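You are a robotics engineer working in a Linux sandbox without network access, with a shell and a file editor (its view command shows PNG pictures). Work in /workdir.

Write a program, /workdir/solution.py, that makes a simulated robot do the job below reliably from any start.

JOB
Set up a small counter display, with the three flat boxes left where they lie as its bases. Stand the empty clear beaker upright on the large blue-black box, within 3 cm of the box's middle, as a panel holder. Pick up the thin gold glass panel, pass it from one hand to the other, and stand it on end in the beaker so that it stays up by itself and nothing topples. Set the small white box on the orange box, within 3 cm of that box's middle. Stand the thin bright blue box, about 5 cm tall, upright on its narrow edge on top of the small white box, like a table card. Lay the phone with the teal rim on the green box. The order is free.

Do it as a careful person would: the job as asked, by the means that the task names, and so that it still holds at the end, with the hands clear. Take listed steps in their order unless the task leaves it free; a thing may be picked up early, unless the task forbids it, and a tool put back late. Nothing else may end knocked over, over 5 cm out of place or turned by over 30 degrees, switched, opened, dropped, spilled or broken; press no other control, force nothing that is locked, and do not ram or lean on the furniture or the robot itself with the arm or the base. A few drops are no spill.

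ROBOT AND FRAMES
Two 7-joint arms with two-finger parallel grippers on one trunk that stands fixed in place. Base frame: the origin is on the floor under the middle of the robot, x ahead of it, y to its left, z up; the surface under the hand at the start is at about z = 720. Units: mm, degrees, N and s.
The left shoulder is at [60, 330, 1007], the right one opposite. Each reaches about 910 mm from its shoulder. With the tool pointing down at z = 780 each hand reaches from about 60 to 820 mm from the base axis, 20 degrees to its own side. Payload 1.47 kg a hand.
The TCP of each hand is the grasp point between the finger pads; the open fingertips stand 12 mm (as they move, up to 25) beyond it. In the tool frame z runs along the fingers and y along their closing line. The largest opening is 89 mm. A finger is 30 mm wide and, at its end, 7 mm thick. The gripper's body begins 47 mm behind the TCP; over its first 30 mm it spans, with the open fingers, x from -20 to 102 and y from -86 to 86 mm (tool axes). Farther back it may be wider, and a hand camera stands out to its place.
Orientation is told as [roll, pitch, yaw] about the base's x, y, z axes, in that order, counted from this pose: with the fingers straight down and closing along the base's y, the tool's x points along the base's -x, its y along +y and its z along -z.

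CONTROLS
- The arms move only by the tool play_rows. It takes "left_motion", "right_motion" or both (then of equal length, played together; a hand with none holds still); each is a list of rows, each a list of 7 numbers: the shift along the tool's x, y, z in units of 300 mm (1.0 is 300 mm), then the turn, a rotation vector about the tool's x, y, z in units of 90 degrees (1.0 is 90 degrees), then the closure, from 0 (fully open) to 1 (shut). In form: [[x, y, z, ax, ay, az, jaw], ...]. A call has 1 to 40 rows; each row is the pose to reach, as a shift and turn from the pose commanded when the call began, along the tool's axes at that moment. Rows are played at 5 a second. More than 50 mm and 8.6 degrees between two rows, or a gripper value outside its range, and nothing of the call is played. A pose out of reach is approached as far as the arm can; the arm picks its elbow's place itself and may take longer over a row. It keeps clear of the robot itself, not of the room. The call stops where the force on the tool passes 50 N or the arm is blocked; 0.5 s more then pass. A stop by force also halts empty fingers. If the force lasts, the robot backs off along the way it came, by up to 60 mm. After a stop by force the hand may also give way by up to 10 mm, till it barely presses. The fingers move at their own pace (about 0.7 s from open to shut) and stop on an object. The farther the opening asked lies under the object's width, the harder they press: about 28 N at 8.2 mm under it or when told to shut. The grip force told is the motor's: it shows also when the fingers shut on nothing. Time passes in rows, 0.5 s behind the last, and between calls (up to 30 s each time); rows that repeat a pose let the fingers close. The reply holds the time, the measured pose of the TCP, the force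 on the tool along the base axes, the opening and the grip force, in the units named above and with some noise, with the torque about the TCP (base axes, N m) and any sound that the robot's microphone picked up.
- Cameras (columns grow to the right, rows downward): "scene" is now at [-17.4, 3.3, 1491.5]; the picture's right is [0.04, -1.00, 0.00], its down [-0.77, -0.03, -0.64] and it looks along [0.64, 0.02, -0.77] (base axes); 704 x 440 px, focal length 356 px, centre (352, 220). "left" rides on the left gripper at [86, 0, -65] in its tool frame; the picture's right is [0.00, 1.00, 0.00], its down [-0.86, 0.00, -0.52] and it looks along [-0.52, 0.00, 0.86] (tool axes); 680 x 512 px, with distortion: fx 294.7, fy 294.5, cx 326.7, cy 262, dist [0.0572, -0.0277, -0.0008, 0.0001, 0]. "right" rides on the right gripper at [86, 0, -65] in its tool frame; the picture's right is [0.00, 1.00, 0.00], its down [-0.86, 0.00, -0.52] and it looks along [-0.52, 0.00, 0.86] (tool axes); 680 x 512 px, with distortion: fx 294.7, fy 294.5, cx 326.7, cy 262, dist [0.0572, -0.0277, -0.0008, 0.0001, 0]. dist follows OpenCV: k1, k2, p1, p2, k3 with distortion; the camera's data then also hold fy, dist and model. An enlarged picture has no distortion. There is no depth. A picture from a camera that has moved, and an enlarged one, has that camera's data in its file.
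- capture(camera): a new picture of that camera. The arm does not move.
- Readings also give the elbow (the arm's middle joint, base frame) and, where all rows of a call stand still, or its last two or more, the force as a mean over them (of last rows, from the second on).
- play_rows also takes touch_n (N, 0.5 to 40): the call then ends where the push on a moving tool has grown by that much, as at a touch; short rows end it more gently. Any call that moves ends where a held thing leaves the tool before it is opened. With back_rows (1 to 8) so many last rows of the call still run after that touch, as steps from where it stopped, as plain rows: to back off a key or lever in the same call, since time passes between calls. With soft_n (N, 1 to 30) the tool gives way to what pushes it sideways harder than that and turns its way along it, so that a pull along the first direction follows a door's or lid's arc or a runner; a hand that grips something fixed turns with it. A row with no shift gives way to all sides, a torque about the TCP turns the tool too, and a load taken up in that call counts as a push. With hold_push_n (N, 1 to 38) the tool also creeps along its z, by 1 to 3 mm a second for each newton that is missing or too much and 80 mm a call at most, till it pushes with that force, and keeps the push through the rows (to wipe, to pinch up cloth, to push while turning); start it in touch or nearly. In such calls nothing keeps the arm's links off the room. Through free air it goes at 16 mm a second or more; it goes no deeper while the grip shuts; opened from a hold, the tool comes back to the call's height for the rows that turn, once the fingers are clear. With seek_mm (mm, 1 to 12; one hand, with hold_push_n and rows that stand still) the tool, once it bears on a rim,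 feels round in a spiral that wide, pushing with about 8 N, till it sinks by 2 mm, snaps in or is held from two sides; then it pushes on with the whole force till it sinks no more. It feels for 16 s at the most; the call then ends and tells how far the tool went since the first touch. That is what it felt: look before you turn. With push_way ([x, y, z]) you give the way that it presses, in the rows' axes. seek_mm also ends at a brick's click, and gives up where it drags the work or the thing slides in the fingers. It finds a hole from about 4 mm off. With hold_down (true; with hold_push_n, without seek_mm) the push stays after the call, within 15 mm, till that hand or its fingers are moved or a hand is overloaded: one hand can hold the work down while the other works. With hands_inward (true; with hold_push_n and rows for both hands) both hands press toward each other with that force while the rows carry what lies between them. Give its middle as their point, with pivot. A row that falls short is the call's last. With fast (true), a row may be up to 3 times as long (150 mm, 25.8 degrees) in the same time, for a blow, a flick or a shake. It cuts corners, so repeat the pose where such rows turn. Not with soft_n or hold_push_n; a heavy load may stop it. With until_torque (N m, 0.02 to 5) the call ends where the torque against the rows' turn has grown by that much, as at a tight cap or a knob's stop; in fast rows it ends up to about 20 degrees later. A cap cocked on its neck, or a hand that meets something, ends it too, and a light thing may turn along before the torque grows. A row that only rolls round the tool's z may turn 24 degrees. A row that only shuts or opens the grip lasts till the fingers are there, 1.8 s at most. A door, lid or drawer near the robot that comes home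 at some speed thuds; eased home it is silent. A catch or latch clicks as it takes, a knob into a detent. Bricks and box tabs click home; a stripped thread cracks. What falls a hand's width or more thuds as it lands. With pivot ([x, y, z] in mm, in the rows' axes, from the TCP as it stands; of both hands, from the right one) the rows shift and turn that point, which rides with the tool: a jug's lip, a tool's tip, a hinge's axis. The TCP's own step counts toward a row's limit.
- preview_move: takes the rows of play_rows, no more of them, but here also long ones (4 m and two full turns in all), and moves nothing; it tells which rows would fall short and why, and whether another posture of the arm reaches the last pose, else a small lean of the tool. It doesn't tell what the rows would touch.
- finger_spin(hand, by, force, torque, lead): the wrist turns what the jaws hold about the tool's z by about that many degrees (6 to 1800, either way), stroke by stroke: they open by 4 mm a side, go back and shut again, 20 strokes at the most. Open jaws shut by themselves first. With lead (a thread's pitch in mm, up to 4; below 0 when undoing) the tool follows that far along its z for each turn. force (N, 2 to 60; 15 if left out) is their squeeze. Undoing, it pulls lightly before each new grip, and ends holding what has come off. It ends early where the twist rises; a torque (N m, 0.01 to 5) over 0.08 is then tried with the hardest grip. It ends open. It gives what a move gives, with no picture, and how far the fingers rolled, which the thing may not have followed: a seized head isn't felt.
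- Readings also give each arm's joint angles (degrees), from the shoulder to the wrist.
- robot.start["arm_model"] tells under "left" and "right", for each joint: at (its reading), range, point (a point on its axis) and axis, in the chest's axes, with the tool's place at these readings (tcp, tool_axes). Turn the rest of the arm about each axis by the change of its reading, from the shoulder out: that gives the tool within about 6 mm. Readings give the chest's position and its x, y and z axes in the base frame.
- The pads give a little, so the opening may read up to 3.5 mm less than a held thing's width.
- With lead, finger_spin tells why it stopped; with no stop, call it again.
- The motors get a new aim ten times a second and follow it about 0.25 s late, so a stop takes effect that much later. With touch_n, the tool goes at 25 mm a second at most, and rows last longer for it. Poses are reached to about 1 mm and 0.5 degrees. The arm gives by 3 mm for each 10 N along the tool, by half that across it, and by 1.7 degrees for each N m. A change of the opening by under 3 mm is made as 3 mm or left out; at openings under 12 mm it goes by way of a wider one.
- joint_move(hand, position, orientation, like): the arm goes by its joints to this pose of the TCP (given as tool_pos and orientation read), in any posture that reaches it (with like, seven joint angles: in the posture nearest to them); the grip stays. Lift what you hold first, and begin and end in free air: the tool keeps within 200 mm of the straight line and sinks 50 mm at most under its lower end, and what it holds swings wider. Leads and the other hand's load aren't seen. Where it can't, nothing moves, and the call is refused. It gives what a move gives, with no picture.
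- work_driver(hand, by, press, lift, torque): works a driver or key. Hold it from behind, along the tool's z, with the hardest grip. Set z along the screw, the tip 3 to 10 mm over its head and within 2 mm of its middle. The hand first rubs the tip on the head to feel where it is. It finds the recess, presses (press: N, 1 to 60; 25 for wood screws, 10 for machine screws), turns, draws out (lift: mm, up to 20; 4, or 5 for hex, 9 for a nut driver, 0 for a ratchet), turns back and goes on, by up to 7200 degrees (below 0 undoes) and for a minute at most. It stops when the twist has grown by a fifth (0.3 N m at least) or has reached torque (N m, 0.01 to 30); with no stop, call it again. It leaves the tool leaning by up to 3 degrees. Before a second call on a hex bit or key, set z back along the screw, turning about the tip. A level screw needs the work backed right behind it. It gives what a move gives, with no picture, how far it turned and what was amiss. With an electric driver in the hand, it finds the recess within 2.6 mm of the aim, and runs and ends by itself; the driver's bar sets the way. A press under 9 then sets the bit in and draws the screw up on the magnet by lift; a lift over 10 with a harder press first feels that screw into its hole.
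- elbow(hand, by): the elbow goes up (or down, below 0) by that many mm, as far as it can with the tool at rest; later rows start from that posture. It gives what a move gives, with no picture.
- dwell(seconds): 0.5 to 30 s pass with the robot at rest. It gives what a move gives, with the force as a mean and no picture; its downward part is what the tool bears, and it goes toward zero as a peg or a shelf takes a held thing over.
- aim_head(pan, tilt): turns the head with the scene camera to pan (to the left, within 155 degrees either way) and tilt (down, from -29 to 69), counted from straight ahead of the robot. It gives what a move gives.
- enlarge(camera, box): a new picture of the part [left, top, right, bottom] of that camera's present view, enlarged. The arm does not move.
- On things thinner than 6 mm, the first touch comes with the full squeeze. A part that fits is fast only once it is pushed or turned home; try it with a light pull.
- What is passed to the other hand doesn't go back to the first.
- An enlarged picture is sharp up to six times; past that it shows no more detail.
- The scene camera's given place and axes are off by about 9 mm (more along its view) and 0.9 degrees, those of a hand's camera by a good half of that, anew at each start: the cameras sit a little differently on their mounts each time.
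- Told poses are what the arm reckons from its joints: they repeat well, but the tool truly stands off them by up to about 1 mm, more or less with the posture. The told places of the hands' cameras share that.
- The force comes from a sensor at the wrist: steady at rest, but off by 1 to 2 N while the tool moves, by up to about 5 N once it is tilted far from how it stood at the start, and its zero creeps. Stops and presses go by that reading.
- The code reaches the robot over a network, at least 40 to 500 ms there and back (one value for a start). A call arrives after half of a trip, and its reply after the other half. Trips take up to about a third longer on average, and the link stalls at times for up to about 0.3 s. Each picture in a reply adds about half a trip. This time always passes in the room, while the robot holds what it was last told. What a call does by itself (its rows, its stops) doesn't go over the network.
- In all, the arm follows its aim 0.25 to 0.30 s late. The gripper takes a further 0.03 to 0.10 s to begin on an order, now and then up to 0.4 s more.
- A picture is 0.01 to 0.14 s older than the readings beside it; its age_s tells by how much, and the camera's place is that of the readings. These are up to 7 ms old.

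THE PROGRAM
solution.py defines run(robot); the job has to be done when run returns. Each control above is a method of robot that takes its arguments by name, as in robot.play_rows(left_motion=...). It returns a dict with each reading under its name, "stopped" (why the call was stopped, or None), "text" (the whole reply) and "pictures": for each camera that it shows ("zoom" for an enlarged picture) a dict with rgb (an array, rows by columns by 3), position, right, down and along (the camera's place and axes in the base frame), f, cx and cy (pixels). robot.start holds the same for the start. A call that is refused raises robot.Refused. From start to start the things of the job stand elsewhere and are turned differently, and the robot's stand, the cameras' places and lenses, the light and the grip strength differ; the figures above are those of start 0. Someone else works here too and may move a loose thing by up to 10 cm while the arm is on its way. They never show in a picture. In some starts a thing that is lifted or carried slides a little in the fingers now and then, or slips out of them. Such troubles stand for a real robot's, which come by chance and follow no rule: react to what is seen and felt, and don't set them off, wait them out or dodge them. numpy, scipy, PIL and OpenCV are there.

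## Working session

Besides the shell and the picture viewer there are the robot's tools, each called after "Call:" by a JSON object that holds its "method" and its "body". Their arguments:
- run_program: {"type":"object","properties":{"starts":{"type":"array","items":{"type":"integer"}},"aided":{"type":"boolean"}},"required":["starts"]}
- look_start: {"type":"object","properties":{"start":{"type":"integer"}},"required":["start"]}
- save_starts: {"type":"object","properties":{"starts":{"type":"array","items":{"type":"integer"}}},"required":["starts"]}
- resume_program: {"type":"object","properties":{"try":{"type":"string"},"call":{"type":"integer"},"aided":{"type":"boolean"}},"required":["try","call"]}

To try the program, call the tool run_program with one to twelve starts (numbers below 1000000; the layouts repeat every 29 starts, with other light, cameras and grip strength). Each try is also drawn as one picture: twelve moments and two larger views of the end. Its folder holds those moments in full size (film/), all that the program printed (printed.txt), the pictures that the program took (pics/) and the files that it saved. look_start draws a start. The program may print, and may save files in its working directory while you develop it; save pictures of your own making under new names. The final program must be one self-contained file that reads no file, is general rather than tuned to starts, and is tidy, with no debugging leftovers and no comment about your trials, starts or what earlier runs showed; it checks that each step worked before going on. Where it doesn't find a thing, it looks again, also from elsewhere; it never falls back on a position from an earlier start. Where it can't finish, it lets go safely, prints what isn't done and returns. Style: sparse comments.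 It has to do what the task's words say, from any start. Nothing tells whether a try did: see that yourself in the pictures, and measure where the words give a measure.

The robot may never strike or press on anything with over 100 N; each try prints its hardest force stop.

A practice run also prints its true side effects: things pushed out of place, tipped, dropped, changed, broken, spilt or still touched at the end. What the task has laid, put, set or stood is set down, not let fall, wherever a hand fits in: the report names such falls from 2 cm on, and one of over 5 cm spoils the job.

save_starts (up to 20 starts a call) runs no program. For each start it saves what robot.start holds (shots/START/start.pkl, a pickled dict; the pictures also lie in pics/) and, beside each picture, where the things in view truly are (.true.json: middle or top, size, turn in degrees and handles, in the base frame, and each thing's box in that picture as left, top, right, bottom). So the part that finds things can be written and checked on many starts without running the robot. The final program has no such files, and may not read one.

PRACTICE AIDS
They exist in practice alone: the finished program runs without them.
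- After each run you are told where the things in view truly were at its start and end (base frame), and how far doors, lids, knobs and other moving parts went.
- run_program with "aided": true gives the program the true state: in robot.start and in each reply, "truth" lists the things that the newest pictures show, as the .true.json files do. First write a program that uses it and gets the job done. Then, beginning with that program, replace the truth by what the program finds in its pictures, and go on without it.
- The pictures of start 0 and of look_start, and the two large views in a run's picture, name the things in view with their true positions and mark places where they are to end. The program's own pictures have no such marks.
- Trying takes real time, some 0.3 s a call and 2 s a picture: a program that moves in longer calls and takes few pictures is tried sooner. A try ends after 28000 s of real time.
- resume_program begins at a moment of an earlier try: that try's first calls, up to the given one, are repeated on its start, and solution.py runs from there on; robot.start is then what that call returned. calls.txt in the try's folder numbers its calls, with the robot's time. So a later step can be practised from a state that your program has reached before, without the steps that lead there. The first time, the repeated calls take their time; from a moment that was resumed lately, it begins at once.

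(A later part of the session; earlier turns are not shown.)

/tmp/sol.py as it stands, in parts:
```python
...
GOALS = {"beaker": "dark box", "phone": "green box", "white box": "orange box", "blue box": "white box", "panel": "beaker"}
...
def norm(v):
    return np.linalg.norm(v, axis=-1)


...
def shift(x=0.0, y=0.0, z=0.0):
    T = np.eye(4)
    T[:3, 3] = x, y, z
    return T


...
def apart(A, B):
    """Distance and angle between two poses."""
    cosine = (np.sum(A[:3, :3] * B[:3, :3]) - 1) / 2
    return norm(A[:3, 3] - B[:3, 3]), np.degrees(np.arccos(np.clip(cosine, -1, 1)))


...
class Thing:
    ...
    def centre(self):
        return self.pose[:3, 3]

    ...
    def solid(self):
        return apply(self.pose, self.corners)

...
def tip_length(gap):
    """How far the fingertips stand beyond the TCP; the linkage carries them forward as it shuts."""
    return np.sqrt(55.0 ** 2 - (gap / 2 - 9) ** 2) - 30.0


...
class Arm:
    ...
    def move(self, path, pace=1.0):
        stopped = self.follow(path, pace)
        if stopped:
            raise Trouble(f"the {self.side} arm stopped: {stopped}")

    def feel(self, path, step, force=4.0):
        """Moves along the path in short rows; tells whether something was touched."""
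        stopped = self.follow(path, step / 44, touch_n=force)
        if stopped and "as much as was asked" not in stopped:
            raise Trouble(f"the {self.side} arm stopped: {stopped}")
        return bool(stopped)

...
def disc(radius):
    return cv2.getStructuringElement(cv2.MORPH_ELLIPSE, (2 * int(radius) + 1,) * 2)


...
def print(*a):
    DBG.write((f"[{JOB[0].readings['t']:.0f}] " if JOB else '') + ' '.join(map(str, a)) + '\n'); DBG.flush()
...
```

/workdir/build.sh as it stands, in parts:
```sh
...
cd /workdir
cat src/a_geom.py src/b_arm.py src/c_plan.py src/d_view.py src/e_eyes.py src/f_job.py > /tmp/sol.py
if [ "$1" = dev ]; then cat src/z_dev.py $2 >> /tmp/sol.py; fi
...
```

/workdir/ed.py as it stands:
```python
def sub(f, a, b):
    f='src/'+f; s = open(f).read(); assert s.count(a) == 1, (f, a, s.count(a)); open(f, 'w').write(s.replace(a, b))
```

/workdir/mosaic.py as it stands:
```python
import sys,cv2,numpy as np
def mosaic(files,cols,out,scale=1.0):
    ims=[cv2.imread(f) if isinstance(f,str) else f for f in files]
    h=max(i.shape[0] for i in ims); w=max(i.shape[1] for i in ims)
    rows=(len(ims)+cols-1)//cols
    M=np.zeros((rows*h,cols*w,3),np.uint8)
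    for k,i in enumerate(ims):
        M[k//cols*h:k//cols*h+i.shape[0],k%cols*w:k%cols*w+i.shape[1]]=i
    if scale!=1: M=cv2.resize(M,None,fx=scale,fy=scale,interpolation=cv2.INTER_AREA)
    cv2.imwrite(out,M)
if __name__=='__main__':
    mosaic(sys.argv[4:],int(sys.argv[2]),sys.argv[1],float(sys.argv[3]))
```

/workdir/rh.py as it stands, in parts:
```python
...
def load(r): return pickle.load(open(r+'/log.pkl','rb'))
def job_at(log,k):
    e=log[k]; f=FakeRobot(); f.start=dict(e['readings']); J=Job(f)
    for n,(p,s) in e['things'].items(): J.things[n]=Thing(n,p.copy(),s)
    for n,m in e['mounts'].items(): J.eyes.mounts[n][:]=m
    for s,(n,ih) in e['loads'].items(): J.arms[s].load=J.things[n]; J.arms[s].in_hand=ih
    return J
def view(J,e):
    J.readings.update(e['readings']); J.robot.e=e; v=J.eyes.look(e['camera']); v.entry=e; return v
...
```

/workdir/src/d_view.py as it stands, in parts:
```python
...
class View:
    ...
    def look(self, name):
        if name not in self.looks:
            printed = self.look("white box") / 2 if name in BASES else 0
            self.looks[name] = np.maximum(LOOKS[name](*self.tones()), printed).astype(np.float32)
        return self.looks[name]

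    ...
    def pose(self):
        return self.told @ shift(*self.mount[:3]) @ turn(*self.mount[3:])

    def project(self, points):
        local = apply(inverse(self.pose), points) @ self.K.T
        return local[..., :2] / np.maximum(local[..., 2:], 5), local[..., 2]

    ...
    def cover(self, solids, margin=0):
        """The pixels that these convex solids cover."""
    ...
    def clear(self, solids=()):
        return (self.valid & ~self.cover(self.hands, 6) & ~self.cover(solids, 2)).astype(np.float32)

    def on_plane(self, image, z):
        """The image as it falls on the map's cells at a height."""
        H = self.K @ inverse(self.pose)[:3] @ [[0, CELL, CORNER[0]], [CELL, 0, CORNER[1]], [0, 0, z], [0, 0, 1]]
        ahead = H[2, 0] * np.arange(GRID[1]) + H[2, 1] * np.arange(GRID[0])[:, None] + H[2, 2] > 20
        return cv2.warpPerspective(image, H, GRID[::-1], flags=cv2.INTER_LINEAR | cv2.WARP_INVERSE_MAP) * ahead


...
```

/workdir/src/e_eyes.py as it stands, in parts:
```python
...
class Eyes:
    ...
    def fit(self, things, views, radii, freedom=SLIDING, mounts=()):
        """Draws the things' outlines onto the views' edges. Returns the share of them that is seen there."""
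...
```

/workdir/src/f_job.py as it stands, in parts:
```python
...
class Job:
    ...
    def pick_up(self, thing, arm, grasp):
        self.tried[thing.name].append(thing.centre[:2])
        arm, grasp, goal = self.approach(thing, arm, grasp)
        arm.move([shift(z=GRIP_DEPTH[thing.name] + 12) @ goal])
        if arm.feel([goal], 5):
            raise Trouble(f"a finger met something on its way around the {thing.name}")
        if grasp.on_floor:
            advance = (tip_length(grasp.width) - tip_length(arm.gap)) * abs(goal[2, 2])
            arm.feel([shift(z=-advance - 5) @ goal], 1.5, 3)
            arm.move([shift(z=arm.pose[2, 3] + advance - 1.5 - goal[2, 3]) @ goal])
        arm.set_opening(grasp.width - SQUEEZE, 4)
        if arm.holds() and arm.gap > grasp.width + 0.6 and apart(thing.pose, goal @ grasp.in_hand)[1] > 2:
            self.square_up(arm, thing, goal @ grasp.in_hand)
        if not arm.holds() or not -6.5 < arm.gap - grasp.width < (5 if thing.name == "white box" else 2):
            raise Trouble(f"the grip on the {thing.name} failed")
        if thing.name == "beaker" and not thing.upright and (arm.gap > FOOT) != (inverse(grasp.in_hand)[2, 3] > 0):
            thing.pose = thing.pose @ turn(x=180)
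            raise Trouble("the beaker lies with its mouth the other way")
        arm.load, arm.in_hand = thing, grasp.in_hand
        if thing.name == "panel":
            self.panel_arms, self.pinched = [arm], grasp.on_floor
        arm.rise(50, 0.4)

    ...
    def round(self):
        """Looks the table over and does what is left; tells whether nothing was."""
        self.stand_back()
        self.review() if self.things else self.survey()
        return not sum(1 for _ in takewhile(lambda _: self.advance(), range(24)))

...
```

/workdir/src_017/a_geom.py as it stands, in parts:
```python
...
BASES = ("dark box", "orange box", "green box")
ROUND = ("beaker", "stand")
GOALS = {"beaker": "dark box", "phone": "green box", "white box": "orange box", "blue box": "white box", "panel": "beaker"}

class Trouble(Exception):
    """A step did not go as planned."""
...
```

```bash
cd /workdir; for r in 017_start144 018_start15 018_start9 018_start6; do echo "=== $r"; grep -n -E "truth|Setback|pick_up|< track|< feel|set_opening" runs/$r/dbg.txt | cut -c1-190 | head -60 | awk 'NR<=48'; done 2>/dev/null | head -150
```

```text
=== 017_start144
32:[54]  > pick_up (call 27 pic 11) beaker left own 0.2 lean 10
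34:[73]   < track True beaker [490.2, -200.1, 777.5] yaw 0 tilt 0 ERR [0.2, -0.1, -0.5] share [0.19, 0.26, 0.03, 0.8] 
35:[77]   < feel False left [490.7, -200.3, 810.6] [0.1, -10.0, -0.2] gap 88.7 grip 0.0 F [-0.3, 0.2, 0.5] span 583 J [38, 50, 22, 74, -30, 56, -111]  
36:[79]   < set_opening left 71 gap 79.0 grip 25.5 F [-0.8, 0.3, 0.6] 
39:[85]       truth beaker ([480.0, -57.0, 852.0], -173.0, 0) [794.0, 910.0]
40:[85]   < track True dark box [479.4, -58.2, 737.5] yaw 97 tilt 0 ERR [0.4, -0.2, 0.5] share [0.43, 0.41, 0.19, 0.99] 
41:[88]    < feel False left [478.9, -57.4, 850.9] [0.1, -10.0, 97.4] gap 79.0 grip 25.1 F [-0.2, -0.2, -0.6] span 538 J [37, 32, 10, 91, -12, 66, -31]  
42:[90]    < feel True left [479.6, -57.9, 845.4] [0.1, -10.0, 97.4] gap 78.7 grip 26.0 F [0.1, 0.3, -0.4] span 538 J [37, 33, 10, 91, -12, 65, -31] stopped in row 9 (left hand): the force o
45:[91]     < set_opening left 89 gap 88.7 grip 0.0 F [-0.4, 0.4, -0.1] 
46:[94]     < set_opening left 70 gap 78.4 grip 26.6 F [-0.2, 0.3, -0.2] 
47:[95]     < set_opening left 89 gap 88.3 grip 0.1 F [-0.2, 0.2, -0.3] 
48:[98]     < set_opening left 70 gap 77.2 grip 22.1 F [-0.2, 0.1, -0.2] 
49:[99]     < set_opening left 89 gap 88.7 grip 0.0 F [-0.3, 0.0, -0.2] 
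50:[101]     < set_opening left 70 gap 78.4 grip 26.6 F [-0.6, 0.3, 0.0] 
52:[103]    < set_opening left 89 gap 88.7 grip 0.2 F [-0.8, 0.4, -0.1] 
55:[104]  > pick_up (call 49 pic 13) white box left own 0.2 lean 10
57:[108]       truth beaker ([479.0, -59.0, 813.0], -172.0, 0) [755.0, 870.0]
58:[108]   < track True white box [650.6, 190.6, 733.0] yaw 90 tilt 0 ERR [0.6, 0.6, 0.0] share [0.0, 0.19, 0.51, 0.99] 
59:[112]   < feel False left [652.3, 190.4, 747.0] [0.2, -10.1, 179.6] gap 76.0 grip 0.1 F [-0.1, -0.2, -0.5] span 576 J [16, 50, -6, 78, 7, 62, 8]  
60:[114]   < set_opening left 33 gap 41.2 grip 21.6 F [0.0, -0.1, -0.4] 
63:[118]       truth white box ([513.0, 217.0, 797.0], 83.0, 0) [784.0, 811.0]
64:[118]   < track True orange box [513.7, 217.1, 732.5] yaw 83 tilt 0 ERR [0.7, 0.1, 0.5] share [0.15, 0.32, 0.14, 0.95] 
65:[121]    < feel False left [515.6, 217.2, 778.3] [-0.1, -9.8, 173.5] gap 41.2 grip 21.9 F [-0.1, 0.0, -0.5] span 437 J [21, 23, -8, 119, 6, 48, 3]  
66:[123]    < feel True left [515.9, 216.7, 772.2] [0.1, -10.0, 173.4] gap 41.2 grip 22.0 F [-1.1, -0.1, 1.9] span 438 J [20, 24, -7, 118, 6, 48, 3] stopped in row 8 (left hand): the force o
69:[125]    < set_opening left 61 gap 61.1 grip 0.0 F [-0.1, 0.0, -0.4] 
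70:[127]       truth white box ([514.0, 217.0, 758.0], 83.0, 0) [745.0, 771.0]
71:[127]   < track True white box [514.2, 217.4, 758.0] yaw 83 tilt 0 ERR [0.2, 0.4, 0.0] share [0.37, 0.11, 0.0, 0.85] 
74:[127]  > pick_up (call 62 pic 16) blue box left own 0.0 lean 0
76:[130]   < track True blue box [658.2, 345.7, 745.0] yaw 107 tilt 0 ERR [0.2, 0.7, -0.0] share [0.0, 0.0, 0.37, 0.99] 
77:[134]   < feel False left [659.0, 345.6, 759.6] [0.0, 0.0, -162.5] gap 49.3 grip 0.0 F [-0.5, 0.3, -0.3] span 523 J [9, 41, -12, 96, 11, 45, 9]  
78:[136]   < set_opening left 6 gap 14.9 grip 21.4 F [-0.4, 0.3, -0.1] 
81:[140]       truth blue box ([512.0, 218.0, 835.0], 83.0, 0) [810.0, 860.0]
82:[140]   < track True white box [514.2, 216.9, 758.0] yaw 84 tilt 0 ERR [0.2, -0.1, 0.0] share [0.0, 0.0, 0.31, 0.73] 
83:[143]    < feel False left [514.8, 217.4, 815.6] [-0.2, 0.3, 173.3] gap 14.9 grip 20.6 F [-0.3, 0.4, -0.2] span 395 J [20, 13, -6, 128, 2, 38, 6]  
84:[146]    < feel True left [514.3, 217.3, 810.2] [-0.2, 0.3, 173.3] gap 14.9 grip 20.6 F [-0.2, 0.2, 1.1] span 394 J [20, 14, -6, 129, 2, 38, 6] stopped in row 8 (left hand): the force on 
87:[148]    < set_opening left 35 gap 34.7 grip 0.2 F [-0.5, 0.2, 0.1] 
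88:[149]       truth blue box ([514.0, 217.0, 796.0], 83.0, 0) [771.0, 821.0]
89:[149]   < track True blue box [513.9, 217.9, 796.0] yaw 83 tilt 0 ERR [-0.1, 0.9, 0.0] share [0.37, 0.26, 0.16, 1.0] 
92:[149]  > pick_up (call 75 pic 19) panel right own 0.2 lean 10
96:[165]   < track True panel [729.0, -99.3, 817.2] yaw 0 tilt 0 ERR [-1.0, 0.7, 1.2] share [0.84, 0.81, 0.85, 0.81] 
97:[168]   < feel False right [729.2, -140.3, 815.1] [0.0, 10.4, -89.9] gap 88.7 grip 0.0 F [-0.1, 0.0, 0.1] span 611 J [2, 55, 19, 62, -6, 62, -74]  
98:[171]   < set_opening right 62 gap 70.7 grip 27.6 F [-0.1, 0.3, 0.1] 
103:[183]       truth panel ([481.0, 150.0, 879.0], 109.0, 45) [826.0, 933.0]
105:[188]   < feel False left [467.2, 186.2, 915.7] [1.2, 45.1, 111.0] gap 88.3 grip 0.0 F [0.1, -0.7, 1.0] span 284 J [33, -12, -27, 147, 62, 40, -112]  
106:[190]   < set_opening left 62 gap 70.7 grip 27.4 F [0.0, -0.2, 2.1] 
107:[192]   < set_opening right 89 gap 88.3 grip 0.1 F [0.1, 0.3, -0.3] 
111:[206]       truth panel ([477.0, -57.0, 973.0], 4.0, 89) [899.0, 1048.0]
112:[206]       truth panel ([477.0, -57.0, 973.0], 7.0, 89) [899.0, 1048.0]
=== 018_start15
33:[57]  > pick_up (call 28 pic 11) beaker right own 0.0 lean 0
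35:[75]   < track True beaker [539.5, -149.7, 777.5] yaw 0 tilt 0 ERR [-0.5, 0.3, -0.5] share [0.28, 0.24, 0.39, 0.76] 
36:[79]   < feel False right [539.7, -150.1, 810.1] [0.4, -0.3, -90.1] gap 88.8 grip 0.1 F [0.3, -0.1, 0.2] span 438 J [-6, 23, 28, 118, -17, 42, -57]  
37:[82]   < set_opening right 71 gap 77.3 grip 18.9 F [0.1, -0.3, 0.4] 
40:[90]       truth beaker ([512.0, 34.0, 853.0], -94.0, 1) [795.0, 911.0]
41:[90]   < track True dark box [510.7, 32.8, 737.5] yaw 161 tilt 0 ERR [-2.3, -1.2, 0.5] share [0.19, 0.3, 0.23, 0.88] 
42:[93]    < feel False right [511.8, 34.6, 850.7] [0.1, 0.1, 85.7] gap 77.3 grip 18.5 F [-0.1, 0.1, -0.4] span 513 J [39, 28, 0, 99, 0, 53, 133]  
43:[96]    < feel True right [512.6, 34.8, 845.2] [0.0, 0.0, 85.7] gap 77.3 grip 17.9 F [-0.3, -0.6, 2.9] span 512 J [39, 29, 0, 99, 0, 52, 133] stopped in row 9 (right hand): the force on t
46:[97]     < set_opening right 89 gap 88.3 grip 0.0 F [0.0, 0.1, 0.1] 
47:[99]     < set_opening right 68 gap 78.5 grip 25.3 F [0.1, -0.2, 0.0] 
48:[100]     < set_opening right 89 gap 88.8 grip 0.0 F [0.0, -0.2, -0.2] 
49:[103]     < set_opening right 68 gap 78.7 grip 25.1 F [-0.1, -0.2, 0.6] 
50:[104]     < set_opening right 89 gap 88.8 grip 0.0 F [-0.2, -0.1, 0.1] 
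51:[107]     < set_opening right 68 gap 78.5 grip 24.0 F [0.1, 0.2, -0.1] 
53:[109]    < set_opening right 89 gap 88.8 grip 0.1 F [0.0, 0.2, 0.0] 
55:[110]  > pick_up (call 51 pic 13) phone left own 1.6 lean 20
59:[120]       truth beaker ([513.0, 34.0, 813.0], -94.0, 0) [755.0, 870.0]
60:[120]   < track True phone [560.0, 194.2, 724.0] yaw 92 tilt 0 ERR [1.0, 1.2, 0.0] share [0.4, 1.0, 0.95, 1.0] 
61:[124]   < feel True left [571.7, 194.7, 744.1] [-0.1, -19.7, -178.0] gap 88.8 grip 0.0 F [-0.4, -0.2, 0.0] span 538 J [0, 44, 16, 91, -7, 65, 20] stopped in row 5 (left hand): the force o
64:[124] Setback: a finger met something on its way around the phone
65:[125]  < set_opening left 89 gap 88.8 grip 0.0 F [-0.5, -0.3, 0.6] 
68:[130]       truth phone ([628.0, 215.0, 724.0], -87.0, 0) [720.0, 728.0]
69:[130]   < track True panel [780.2, -50.5, 816.2] yaw -0 tilt 0 ERR [0.2, -0.5, 0.2] share [0.24, 0.16, 0.15, 0.99] 
70:[130]   < track True blue box [774.2, 411.2, 745.0] yaw 3 tilt 0 ERR [1.2, 0.2, 0.0] share [1.0, 1.0, 1.0, 1.0] 
71:[130]   < track True white box [741.1, 194.0, 733.0] yaw 121 tilt 0 ERR [0.1, 0.0, 0.0] share [0.59, 0.61, 0.59, 0.99] 
72:[130]   < track True phone [628.4, 215.8, 724.0] yaw 92 tilt 0 ERR [0.4, 0.8, 0.0] share [0.01, 0.02, 0.01, 0.41] 
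73:[130]   < track True beaker [512.6, 34.7, 812.5] yaw 176 tilt 0 ERR [-0.4, 0.7, -0.5] share [0.8, 0.77, 0.47, 0.78] 
74:[130]   < track True orange box [557.2, 330.1, 732.5] yaw 119 tilt 0 ERR [0.2, 1.1, 0.5] share [0.98, 0.98, 0.98, 0.98] 
75:[130]   < track True green box [456.2, -294.6, 731.0] yaw 81 tilt 0 ERR [-1.8, -0.6, 0.0] share [0.94, 0.94, 0.94, 0.94] 
78:[130]  > pick_up (call 64 pic 18) phone left own 0.9 lean 10
80:[137]   < track True phone [628.5, 216.2, 724.0] yaw 92 tilt 0 ERR [0.5, 1.2, 0.0] share [0.39, 0.43, 0.36, 1.0] 
81:[140]   < feel False left [640.9, 216.7, 740.5] [-0.1, -10.1, -177.3] gap 88.8 grip 0.0 F [-0.1, -0.2, -0.1] span 559 J [-1, 49, 15, 84, -11, 59, 19]  
82:[143]   < feel True left [641.2, 216.5, 734.2] [-0.1, -9.6, -177.3] gap 88.8 grip 0.0 F [-0.3, -0.5, 0.3] span 558 J [-1, 49, 15, 84, -11, 58, 19] stopped in row 7 (left hand): the force 
83:[146]   < set_opening left 62 gap 70.8 grip 27.0 F [0.2, 1.4, 3.3] 
87:[157]       truth phone ([457.0, -295.0, 786.0], 81.0, 0) [781.0, 790.0]
88:[157]   < track True green box [457.1, -293.6, 731.0] yaw 81 tilt 0 ERR [-0.9, 0.4, 0.0] share [0.3, 0.39, 0.43, 0.88] 
89:[160]    < feel False left [443.7, -293.2, 767.9] [0.1, -10.1, -9.0] gap 70.8 grip 27.5 F [-0.5, -0.2, -1.6] span 629 J [56, 65, 11, 51, -20, 59, -120]  
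90:[162]    < feel True left [443.8, -292.7, 762.6] [0.1, -10.0, -8.5] gap 70.8 grip 27.8 F [-0.4, -0.2, -1.6] span 629 J [56, 66, 10, 51, -20, 59, -119] stopped in row 8 (left hand): the fo
93:[164]    < set_opening left 89 gap 88.8 grip 0.0 F [-0.2, -0.1, 0.0] 
94:[166]       truth phone ([457.0, -295.0, 746.0], 82.0, 0) [742.0, 750.0]
95:[166]   < track True phone [456.2, -294.3, 746.0] yaw -99 tilt 0 ERR [-0.8, 0.7, 0.0] share [0.87, 0.91, 0.67, 0.88] 
97:[166]  > pick_up (call 81 pic 21) white box left own 0.2 lean 10
99:[172]   < track True white box [740.9, 194.2, 733.0] yaw 122 tilt 0 ERR [-0.1, 0.2, 0.0] share [0.0, 0.0, 0.42, 1.0] 
100:[176]   < feel False left [740.4, 195.5, 748.6] [0.3, 9.9, 121.6] gap 79.9 grip 0.1 F [-0.5, 0.0, 0.0] span 591 J [14, 56, -7, 71, 18, 48, -60]  
101:[178]   < set_opening left 37 gap 44.9 grip 27.2 F [-0.2, -0.1, -0.1] 
105:[188]       truth white box ([558.0, 330.0, 796.0], -61.0, 0) [783.0, 809.0]
106:[188]   < track True orange box [556.5, 330.6, 732.5] yaw 119 tilt 0 ERR [-0.5, 1.6, 0.5] share [0.61, 0.61, 0.61, 0.97] 
107:[191]    < feel False left [557.7, 328.4, 776.9] [-0.2, 10.1, -61.4] gap 44.9 grip 27.4 F [-0.2, -0.4, -0.3] span 446 J [33, 29, -31, 116, 9, 44, 116]  
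=== 018_start9
33:[65]  > pick_up (call 28 pic 11) beaker right own 0.0 lean 0
35:[82]   < track True beaker [540.0, -200.3, 777.5] yaw 0 tilt 0 ERR [-0.0, -0.3, -0.5] share [0.17, 0.25, 0.17, 0.9] 
36:[88]   < feel False right [540.1, -200.2, 810.3] [0.2, 0.1, -90.2] gap 88.9 grip 0.2 F [-0.2, 0.3, -0.1] span 423 J [6, 18, 9, 122, -4, 40, -72]  
37:[90]   < set_opening right 71 gap 77.2 grip 21.1 F [0.0, 0.5, 0.1] 
40:[100]       truth beaker ([560.0, 40.0, 853.0], -97.0, 0) [795.0, 910.0]
41:[100]   < track True dark box [560.5, 38.7, 737.5] yaw 158 tilt 0 ERR [0.5, -2.3, 0.5] share [0.21, 0.27, 0.17, 0.97] 
42:[103]    < feel False right [559.6, 40.2, 850.3] [-0.2, -0.1, 83.2] gap 77.2 grip 21.1 F [-0.5, 0.3, -0.8] span 552 J [50, 37, -17, 86, 12, 58, 126]  
43:[106]    < feel True right [560.4, 39.5, 845.8] [-0.3, 0.3, 83.2] gap 77.2 grip 21.5 F [-0.2, 0.0, 1.0] span 553 J [50, 38, -17, 86, 12, 58, 127] stopped in row 7 (right hand): the force 
46:[107]     < set_opening right 89 gap 88.5 grip 0.0 F [0.0, 0.2, -0.3] 
47:[110]     < set_opening right 68 gap 78.4 grip 25.3 F [0.1, -0.1, 0.0] 
48:[112]     < set_opening right 89 gap 88.5 grip 0.0 F [0.1, 0.1, -0.3] 
49:[114]     < set_opening right 68 gap 79.2 grip 25.8 F [-0.4, -0.6, 0.5] 
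50:[116]     < set_opening right 89 gap 88.9 grip 0.1 F [-0.1, 0.0, -0.6] 
51:[119]     < set_opening right 68 gap 78.4 grip 27.0 F [-0.2, -0.5, 1.3] 
53:[121]    < set_opening right 89 gap 88.9 grip 0.2 F [0.0, -0.1, -0.5] 
55:[123]  > pick_up (call 51 pic 13) phone right own 2.6 lean 30
57:[129]       truth beaker ([560.0, 39.0, 813.0], -96.0, 0) [755.0, 870.0]
58:[129]   < track True phone [753.8, 97.1, 724.0] yaw 143 tilt 0 ERR [0.8, 0.1, 0.0] share [0.0, 0.0, 0.01, 0.91] 
59:[133]   < feel False right [747.1, 87.8, 743.5] [0.2, 29.8, -127.4] gap 88.9 grip 0.1 F [-0.3, 0.1, -0.3] span 628 J [22, 73, 15, 52, 0, 30, -29]  
60:[136]   < feel True right [747.4, 87.7, 738.2] [0.1, 29.7, -127.4] gap 88.9 grip 0.3 F [-0.1, -0.3, 0.4] span 630 J [22, 74, 15, 51, 0, 30, -29] stopped in row 8 (right hand): the force o
61:[140]   < set_opening right 62 gap 71.0 grip 27.2 F [0.3, 0.3, 2.5] 
64:[147]       truth phone ([520.0, -375.0, 785.0], -139.0, 0) [780.0, 789.0]
65:[147]   < track False green box [519.0, -374.3, 731.0] yaw 55 tilt 0 ERR [1.0, -2.3, 0.0] share [0.0, 0.01, 0.0, 0.15] 
66:[150]    < feel False right [526.5, -382.3, 769.9] [-0.3, 30.2, -49.9] gap 71.0 grip 27.4 F [0.0, 0.2, -1.8] span 498 J [-43, 40, 33, 103, -3, 67, -140]  
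67:[153]    < feel True right [526.1, -382.3, 765.3] [0.1, 30.1, -49.6] gap 71.0 grip 27.6 F [0.1, 0.0, -0.2] span 496 J [-43, 40, 33, 103, -3, 66, -140] stopped in row 8 (right hand): the f
70:[155]    < set_opening right 89 gap 88.9 grip 0.0 F [0.0, -0.1, -0.6] 
71:[157]       truth phone ([519.0, -374.0, 746.0], -140.0, 0) [742.0, 750.0]
72:[157]   < track True phone [518.9, -375.0, 746.0] yaw -139 tilt 0 ERR [-0.1, -1.0, 0.0] share [0.16, 0.17, 0.05, 0.93] 
74:[157]  > pick_up (call 66 pic 16) white box left own 0.8 lean 20
78:[173]   < track True white box [821.3, 222.0, 733.0] yaw 90 tilt 0 ERR [-0.7, -0.0, 0.0] share [0.51, 0.48, 0.01, 1.0] 
79:[178]   < feel False left [818.6, 221.8, 748.2] [-0.1, 20.1, 179.6] gap 76.0 grip 0.1 F [0.2, -0.3, 0.3] span 613 J [3, 65, 10, 61, -18, 36, 18]  
80:[181]   < set_opening left 33 gap 33.1 grip 0.2 F [0.4, -1.2, 2.1] 
83:[181] Setback: the grip on the white box failed
84:[183]  < set_opening left 53 gap 52.6 grip 0.0 F [0.3, -0.6, 0.0] 
87:[189]       truth white box ([740.0, 258.0, 733.0], 86.0, 0) [720.0, 746.0]
88:[189]   < track True panel [780.1, -100.8, 816.4] yaw 0 tilt 0 ERR [0.1, -0.8, 0.4] share [0.16, 0.29, 0.15, 1.0] 
89:[189]   < track True blue box [732.1, 354.7, 745.0] yaw 163 tilt 0 ERR [0.1, 0.7, 0.0] share [1.0, 1.0, 1.0, 1.0] 
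90:[189]   < track True white box [739.5, 257.9, 733.0] yaw 86 tilt 0 ERR [-0.5, -0.1, 0.0] share [0.33, 0.49, 0.45, 0.14] 
91:[189]   < track True phone [518.5, -375.8, 746.0] yaw -139 tilt 0 ERR [-0.5, -1.8, 0.0] share [0.81, 0.8, 0.81, 0.81] 
92:[189]   < track True beaker [561.4, 37.4, 812.5] yaw 173 tilt 0 ERR [1.4, -1.6, -0.5] share [0.35, 0.35, 0.22, 0.88] 
93:[189]   < track True orange box [553.3, 261.5, 732.5] yaw 135 tilt 0 ERR [-0.7, -0.5, 0.5] share [0.98, 0.98, 0.98, 0.98] 
96:[189]  > pick_up (call 81 pic 21) white box left own 0.2 lean 10
98:[201]   < track True white box [740.2, 256.6, 733.0] yaw 86 tilt 0 ERR [0.2, -1.4, 0.0] share [0.4, 0.0, 0.0, 1.0] 
99:[205]   < feel False left [740.2, 255.1, 746.7] [0.0, -9.9, 86.1] gap 80.0 grip 0.1 F [0.2, 0.0, 0.0] span 612 J [1, 61, 14, 61, -25, 62, -73]  
100:[208]   < set_opening left 37 gap 44.5 grip 26.3 F [0.1, -0.1, 0.2] 
104:[216]   < set_opening left 89 gap 88.5 grip 0.1 F [0.1, -0.2, 1.1] 
107:[216] Setback: injected drop
108:[218]  < set_opening left 89 gap 88.5 grip 0.0 F [0.2, -0.4, 1.0] 
=== 018_start6
32:[54]  > pick_up (call 27 pic 11) beaker left own 0.0 lean 0
34:[69]   < track True beaker [539.0, -100.5, 777.5] yaw 0 tilt 0 ERR [-1.0, -0.5, -0.5] share [0.33, 0.31, 0.36, 0.88] 
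```

```bash
cd /workdir; cat fake.py; cat fakeall.sh
```

```text
"""Kinematic dry run with true poses: python3 fake.py [-v] starts..."""
import pickle,json,glob,sys,time,builtins
import numpy as np
src=''.join(open(f'src/{f}.py').read() for f in ('a_geom','b_arm','c_plan','d_view','e_eyes','f_job'))
exec(src)
TRUE = {"screen box": "dark box", "back cover box": "orange box", "battery box": "green box", "wipes box": "white box",
        "blue flux box": "blue box", "teal phone": "phone", "gold glass back": "panel", "clear water beaker": "beaker"}
class Fake:
    class Refused(Exception): pass
    def __init__(s,n):
        s.start=pickle.load(open(f'shots/{n}/start.pkl','rb')); s.d={}
        for f in glob.glob(f'shots/{n}/pics/*.true.json'):
            for t in json.load(open(f))['things']: s.d[t['name']]=t
        s.st=dict(s.start); s.arms={h:Arm(None,s.st,h) for h in ('left','right')}
    def aim_head(s,**k): return {}
    elbow=joint_move=aim_head
    def play_rows(s,left_motion=None,right_motion=None,touch_n=None):
        h='left' if left_motion else 'right'; rows=left_motion or right_motion; a=s.arms[h]; T0=a.pose; prev=T0
        assert len(rows)<=40
        s.st['stopped']=None; load=s.job.arms[h].load
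        for r in rows:
            T=T0@shift(*np.array(r[:3])*300)@turn(*np.array(r[3:6])*90); d,an=apart(prev,T); assert d<=50 and an<=8.6,(d,an); prev=T
            sp,roll,bend=a.posture(T)
            if sp>640 or abs(roll)>172 or bend<12: OUT.append("!" + "srb"[0 if sp>640 else 1 if abs(roll)>172 else 2]) if not (OUT and OUT[-1][:1]=="!") else None
            if touch_n and load and s.floor is not None and T[2,3]<s.floor: s.st['stopped']='as much as was asked'; break
        s.st[h+'_tool_pos']=T[:3,3].round(1).tolist(); s.st[h+'_orientation']=Rotation.from_matrix((T@DOWN)[:3,:3]).as_euler('xyz',degrees=True).round(1).tolist()
        s.st[h+'_joint angles']=[-a.sign*heading(T[:3,3]-a.shoulder)]+[0]*5+[round(float(roll))]; s.st[h+'_finger_gap']=round(min(88.7,(1-r[6])*88.7+9),1); s.st[h+'_gripper_force']=20
        s.st['t']+=len(rows)*.2+.6
        return dict(s.st)
def take_stock(E,views):
    for k,t in E.robot.d.items():
        if k in TRUE:
            name=TRUE[k]; p=shift(*t['centre'])@turn(z=t['yaw']-(90 if name=='panel' else 0)); p[2,3]=816 if name=='panel' else 720+SIZES[name][2]/2
            E.things[name]=Thing(name,p)
    c=E.things['panel'].centre; E.things['stand']=Thing('stand',shift(c[0],c[1],767.5),(74,74,95))
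    E.clutter[cells(np.array([c[0] + 110, 0]))[0]:, cells(np.array([0, c[1] + 440]))[1]:] = 880
    E.bare=(MAP_X>c[0]-400)&(MAP_X<c[0])
    E.robot.change(E.things)
    return []
Eyes.take_stock=take_stock; Eyes.look=lambda *a:None; Eyes.close_up=lambda *a:None; Eyes.carve=Eyes.refit=lambda *a:None; Eyes.track=lambda *a:True
def wrap(name,before):
    inner=getattr(Job,name)
    def outer(s,*a): before(s,*a); return inner(s,*a)
    setattr(Job,name,outer)
def floor(s,z): s.robot.floor=z
wrap('lower',lambda s,arm,goal:floor(s,goal[2,3]))
wrap('way_in',lambda s,arm,seat:floor(s,(seat@inverse(arm.in_hand))[2,3]))
wrap('let_go',lambda s,arm,pose:OUT.append(f"-> {pose[:3,3].round().astype(int).tolist()}"*bool(abs(pose[2,3]-720-Thing(arm.load.name,pose).height/2)<1)))
wrap('pick_up',lambda s,t,arm,g:OUT.append(f"| {t.name[:5]} {arm.side[0]} {s.costs[t.name]:.1f} ({g.cost:.1f})"))
_plan=Job.plan
def plan(s,t):
    r=_plan(s,t); s.costs[t.name]=r[0]
    if r[0]>EASY: OUT.append(f"[{t.name[:5]} {r[0]:.0f}]")
    return r
Job.plan=plan
def dry(n,change=lambda things:None):
    global OUT
    t=time.time(); OUT=[]; f=Fake(n); f.floor=None; f.change=change; f.job=Job(f); f.job.costs={}; f.job.run(); print(n,*OUT,f"t {f.st['t']:.0f} cpu {time.time()-t:.0f}",flush=True)
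if __name__=='__main__':
    cv2.setNumThreads(1)
    for n in map(int,sys.argv[1:]): dry(n)
for n in "$@"; do echo -n "$n: "; python3 fake.py $n 2>&1 | grep -v "^== \|^cpu" | cut -c1-150 | head -3 | tr '\n' ' '; grep -h "pick\|TROUBLE\|handover" dbg.txt | sed 's/\[[0-9]*\] //; s/pick //; s/ cost//; s/ own.*//; s/\(handover [0-9.]\{3\}\).*/\1/' | tr '\n' ';'; echo; done
```

```bash
cd /workdir; export OMP_NUM_THREADS=1 OPENBLAS_NUM_THREADS=1; cat > t_low.py <<'EOF'
from rh import *
import collections
res=collections.defaultdict(list)
for r in sorted(glob.glob('runs/01[5-8]_*')):
    try: log=load(r)
    except Exception: continue
    for k,e in enumerate(log):
        if e['camera']!='scene' and e['camera'] in e['loads'] and 'set_down' in e['tag']:
            J=job_at(log,k); v=view(J,e); t=J.arms[e['camera']].load
            a=Thing(t.name,t.pose.copy()); s=J.eyes.fit([a],[v],(8,5,3)); d=apart(a.pose,t.pose)[0]
            off=[]
            for dx,dy in ((25,0),(-25,0),(0,25),(0,-25),(50,0),(-50,0),(0,50),(0,-50)):
                b=Thing(t.name,t.pose@shift(dx,dy)); p=b.pose.copy(); sb=J.eyes.fit([b],[v],(8,5,3)); off.append(sb)
            res[t.name].append((s,d,max(off),r[5:],k))
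for n,l in res.items():
    print(n,len(l)); l.sort()
    print('  share',[round(x[0],2) for x in l]); print('  move',[round(x[1]) for x in l]); print('  off',[round(x[2],2) for x in l]); print('  worst',[x[3:] for x in l[:4]])
EOF
timeout 550 python3 t_low.py | cut -c1-420
```

```text
white box 47
  share [np.float64(0.31), np.float64(0.39), np.float64(0.44), np.float32(0.44), np.float64(0.45), np.float64(0.52), np.float64(0.53), np.float64(0.53), np.float64(0.53), np.float64(0.53), np.float64(0.54), np.float64(0.55), np.float64(0.58), np.float32(0.59), np.float64(0.6), np.float64(0.61), np.float64(0.62), np.float64(0.63), np.float64(0.67), np.float64(0.69), np.float64(0.7), np.float64(0.72), np.float64(0.74),
  move [11, 18, 10, 1, 7, 1, 1, 1, 1, 4, 3, 3, 1, 3, 1, 2, 1, 0, 5, 6, 9, 3, 0, 0, 1, 1, 3, 0, 1, 3, 1, 3, 1, 1, 0, 2, 0, 0, 1, 1, 1, 1, 1, 2, 2, 4, 4]
  off [np.float64(0.59), np.float64(0.68), np.float64(0.56), np.float64(0.56), np.float64(0.71), np.float64(0.56), np.float64(0.57), np.float64(0.53), np.float64(0.48), np.float64(0.58), np.float64(0.76), np.float64(0.67), np.float64(0.55), np.float64(0.36), np.float64(0.47), np.float64(0.59), np.float64(0.62), np.float64(0.59), np.float64(0.6), np.float64(0.93), np.float64(0.85), np.float64(0.55), np.float64(0.47), 
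  worst [('018_start17', 32), ('015_start19', 15), ('018_start12', 32), ('018_start6', 60)]
blue box 47
  share [np.float64(0.39), np.float64(0.59), np.float64(0.75), np.float32(0.77), np.float32(0.79), np.float32(0.8), np.float32(0.82), np.float32(0.83), np.float32(0.84), np.float32(0.85), np.float32(0.85), np.float64(0.86), np.float64(0.86), np.float64(0.87), np.float32(0.88), np.float64(0.88), np.float32(0.9), np.float32(0.9), np.float32(0.9), np.float32(0.9), np.float32(0.92), np.float32(0.92), np.float32(0.93), np
  move [3, 5, 5, 3, 2, 1, 1, 3, 3, 1, 2, 1, 3, 2, 2, 1, 1, 1, 1, 2, 1, 2, 2, 2, 1, 1, 1, 2, 2, 1, 2, 2, 2, 1, 0, 0, 1, 1, 1, 1, 1, 1, 1, 2, 2, 2, 3]
  off [np.float64(0.52), np.float64(0.45), np.float64(0.56), np.float64(0.48), np.float64(0.52), np.float64(0.51), np.float32(0.51), np.float64(0.49), np.float64(0.53), np.float64(0.6), np.float32(0.73), np.float32(0.54), np.float64(0.4), np.float64(0.83), np.float64(0.51), np.float64(0.45), np.float64(0.59), np.float64(0.36), np.float64(0.36), np.float64(0.55), np.float64(0.34), np.float64(0.54), np.float32(0.43), n
  worst [('018_start8', 32), ('015_start24', 22), ('015_start10', 25), ('015_start19', 19)]
phone 47
  share [np.float64(0.18), np.float64(0.3), np.float64(0.39), np.float64(0.39), np.float64(0.43), np.float64(0.44), np.float64(0.44), np.float64(0.46), np.float64(0.47), np.float64(0.53), np.float64(0.55), np.float64(0.61), np.float64(0.62), np.float64(0.64), np.float64(0.68), np.float64(0.71), np.float64(0.74), np.float64(0.74), np.float64(0.77), np.float64(0.78), np.float64(0.83), np.float64(0.86), np.float64(0.86)
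  move [4, 2, 1, 1, 1, 2, 1, 4, 1, 12, 1, 1, 1, 2, 4, 5, 1, 4, 0, 3, 2, 1, 0, 2, 2, 3, 2, 1, 1, 2, 2, 1, 1, 1, 2, 2, 1, 2, 2, 0, 0, 1, 1, 2, 2, 2, 2]
  off [np.float64(0.48), np.float64(0.48), np.float64(0.46), np.float64(0.43), np.float64(0.26), np.float64(0.29), np.float64(0.14), np.float64(0.36), np.float64(0.3), np.float64(0.18), np.float64(0.34), np.float64(0.64), np.float64(0.44), np.float64(0.43), np.float64(0.61), np.float64(0.42), np.float64(0.78), np.float64(0.43), np.float64(0.7), np.float64(0.82), np.float64(0.52), np.float64(0.33), np.float64(0.59), n
  worst [('018_start6', 14), ('017_start0', 35), ('018_start5', 14), ('017_start12', 29)]
beaker 47
  share [np.float64(0.03), np.float64(0.07), np.float64(0.08), np.float64(0.1), np.float64(0.13), np.float64(0.15), np.float64(0.17), np.float64(0.17), np.float64(0.19), np.float64(0.2), np.float64(0.2), np.float64(0.21), np.float64(0.22), np.float64(0.23), np.float64(0.23), np.float64(0.23), np.float64(0.25), np.float64(0.25), np.float64(0.26), np.float64(0.26), np.float64(0.27), np.float64(0.28), np.float64(0.29), 
  move [1, 5, 5, 4, 0, 3, 0, 1, 2, 7, 4, 4, 4, 0, 1, 2, 0, 6, 6, 0, 4, 7, 3, 2, 5, 4, 5, 0, 2, 2, 1, 1, 2, 2, 5, 1, 2, 4, 3, 7, 3, 6, 4, 5, 6, 4, 3]
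  off [np.float64(0.49), np.float64(0.4), np.float64(0.25), np.float64(0.37), np.float64(0.37), np.float64(0.4), np.float64(0.37), np.float64(0.3), np.float64(0.51), np.float64(0.31), np.float64(0.45), np.float64(0.3), np.float64(0.35), np.float64(0.27), np.float64(0.36), np.float64(0.24), np.float64(0.23), np.float64(0.35), np.float64(0.36), np.float64(0.37), np.float64(0.27), np.float64(0.33), np.float64(0.29), np.
  worst [('017_start3', 12), ('015_start19', 12), ('016_start119', 12), ('018_start17', 27)]
```

```bash
cd /workdir; export OMP_NUM_THREADS=1 OPENBLAS_NUM_THREADS=1; cat > t_low.py <<'EOF'
from rh import *
import collections
res=collections.defaultdict(list)
def wood_share(v,t):
    inside=cv2.erode(v.cover([t.solid()]).astype(np.float32),disc(8))*v.clear()
    return float((inside*v.look("wood")).sum()/(inside.sum()+200))
for r in sorted(glob.glob('runs/01[5-8]_*')):
    try: log=load(r)
    except Exception: continue
    for k,e in enumerate(log):
        if e['camera']!='scene' and e['camera'] in e['loads'] and 'set_down' in e['tag']:
            J=job_at(log,k); v=view(J,e); t=J.arms[e['camera']].load
            res['held '+t.name].append((wood_share(v,t),r[5:],k))
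        if e['camera']!='scene' and e['tag'].startswith('pick_up'):
            J=job_at(log,k); v=view(J,e); P=J.arms[e['camera']].pose[:3,3]
            t=min([t for t in J.things.values() if t.name in GOALS],key=lambda t:norm(t.centre[:2]-P[:2]))
            res['hover '+t.name].append((wood_share(v,t),r[5:],k))
            res['off25 '+t.name].append((min(wood_share(v,Thing(t.name,t.pose@shift(0,d))) for d in (-25,25)),r[5:],k))
for n,l in sorted(res.items()):
    l.sort(); a=np.array([x[0] for x in l])
    print(n,len(l),np.percentile(a,[0,10,50,80,90,100]).round(2),[(round(x[0],2),)+x[1:] for x in l[-5:]] if n[0]=='h' else '')
EOF
timeout 550 python3 t_low.py | cut -c1-300
```

```text
held beaker 47 [0.05 0.19 0.51 0.6  0.63 0.7 ] [(0.63, '015_start19', 12), (0.63, '017_start8', 12), (0.67, '015_start21', 12), (0.7, '016_start139', 12), (0.7, '015_start12', 12)]
held blue box 47 [0. 0. 0. 0. 0. 0.] [(0.0, '018_start17', 35), (0.0, '018_start19', 36), (0.0, '018_start2', 20), (0.0, '018_start6', 63), (0.0, '018_start8', 32)]
held phone 47 [0.   0.   0.   0.   0.01 0.17] [(0.01, '018_start5', 14), (0.02, '016_start142', 30), (0.03, '016_start144', 53), (0.03, '015_start24', 48), (0.17, '018_start6', 14)]
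held white box 47 [0. 0. 0. 0. 0. 0.] [(0.0, '018_start6', 60), (0.0, '018_start8', 14), (0.0, '017_start2', 17), (0.0, '015_start2', 18), (0.0, '015_start19', 15)]
hover beaker 58 [0.58 0.77 0.94 0.99 0.99 0.99] [(0.99, '016_start138', 11), (0.99, '015_start21', 11), (0.99, '017_start3', 11), (0.99, '016_start144', 11), (0.99, '017_start144', 11)]
hover blue box 51 [0. 0. 0. 0. 0. 0.] [(0.0, '018_start2', 19), (0.0, '018_start5', 19), (0.0, '018_start6', 62), (0.0, '018_start8', 16), (0.0, '018_start8', 31)]
hover panel 88 [0.12 0.48 0.7  0.85 0.91 0.95] [(0.93, '017_start3', 52), (0.93, '016_start119', 23), (0.94, '017_start2', 45), (0.95, '017_start3', 70), (0.95, '017_start2', 40)]
hover phone 77 [0. 0. 0. 0. 0. 0.] [(0.0, '018_start6', 56), (0.0, '018_start8', 42), (0.0, '018_start9', 13), (0.0, '016_start10', 28), (0.0, '015_start24', 47)]
hover white box 49 [0.   0.   0.   0.   0.01 0.03] [(0.01, '018_start12', 31), (0.01, '015_start12', 17), (0.02, '017_start11', 31), (0.02, '015_start7', 14), (0.03, '018_start11', 29)]
off25 beaker 58 [0.46 0.62 0.81 0.97 0.99 0.99] 
off25 blue box 51 [0.   0.07 0.11 0.14 0.14 0.27] 
off25 panel 88 [0.05 0.45 0.73 0.83 0.91 0.94] 
off25 phone 77 [0.   0.   0.06 0.13 0.13 0.14] 
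off25 white box 49 [0.   0.24 0.35 0.47 0.49 0.51] 
```

```bash
cd /workdir; export OMP_NUM_THREADS=1 OPENBLAS_NUM_THREADS=1; python3 - <<'EOF'
from ed import sub
sub('f_job.py','''            raise Trouble(f"a finger met something on its way around the {thing.name}")
        if grasp.on_floor:
            advance = (tip_length(grasp.width) - tip_length(arm.gap)) * abs(goal[2, 2])
            arm.feel([shift(z=-advance - 5) @ goal], 1.5, 3)
            arm.move([shift(z=arm.pose[2, 3] + advance - 1.5 - goal[2, 3]) @ goal])
''','''            raise Trouble(f"a finger met something on its way around the {thing.name}")
        if thing.name not in GLASS and self.eyes.look(arm.side).shows_wood(thing.solid()):
            raise Trouble(f"the {thing.name} is no longer between the fingers")
        if grasp.on_floor:
            advance = (tip_length(grasp.width) - tip_length(arm.gap)) * abs(goal[2, 2])
            touched = arm.feel([shift(z=-advance - 5) @ goal], 1.5, 3)
            arm.move([shift(z=arm.pose[2, 3] + advance - 1.5 - goal[2, 3] if touched else 1) @ goal])
''')
sub('a_geom.py','''ROUND = ("beaker", "stand")
''','''ROUND, GLASS = ("beaker", "stand"), ("beaker", "panel")
''')
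sub('d_view.py','''    def on_plane(self, image, z):''','''    def shows_wood(self, solid):
        """Whether bare table is seen where the solid should hide it."""
        inside = cv2.erode(self.cover([solid]).astype(np.float32), disc(8)) * self.clear()
        return np.sum(inside * self.look("wood")) > 0.06 * (inside.sum() + 200)

    def on_plane(self, image, z):''')
EOF
cat > t_print.py <<'EOF'
from rh import *
name=sys.argv[1]; ims=[]
for r in sys.argv[2:]:
    log=load('runs/'+r); n=0
    for k,e in enumerate(log):
        if e['camera']=='scene' or name not in e['things'] or not e['tag'].startswith(('pick_up','set_down','review')): continue
        J=job_at(log,k); v=view(J,e); t=J.things[name]
        px,d=v.project(t.solid())
        if d.min()>20 and d.mean()<330 and (px.min(0)>0).all() and (px.max(0)<(680,512)).all() and (n<2 or not t.upright):
            c=px.mean(0); s=np.ptp(px,axis=0).max()*0.75
            im=cv2.getRectSubPix(np.clip(v.rgb,0,255).astype(np.uint8)[...,::-1].copy(),(int(2*s),int(2*s)),tuple(map(float,c)))
            im=cv2.resize(im,(200,200),interpolation=cv2.INTER_CUBIC); cv2.putText(im,f"{r[2:].replace('start','')}:{k} {d.mean():.0f}",(2,12),0,.4,(0,0,255)); ims.append(im); n+=1
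ims=ims[:30]; ims+=[np.zeros_like(ims[0])]*(-len(ims)%6)
cv2.imwrite('v/m.png',np.vstack([np.hstack(ims[i:i+6]) for i in range(0,len(ims),6)]))
EOF
python3 t_print.py "blue box" 018_start8 018_start5 017_start8 017_start5 016_start140 016_start141
```

```text
(no output)
```

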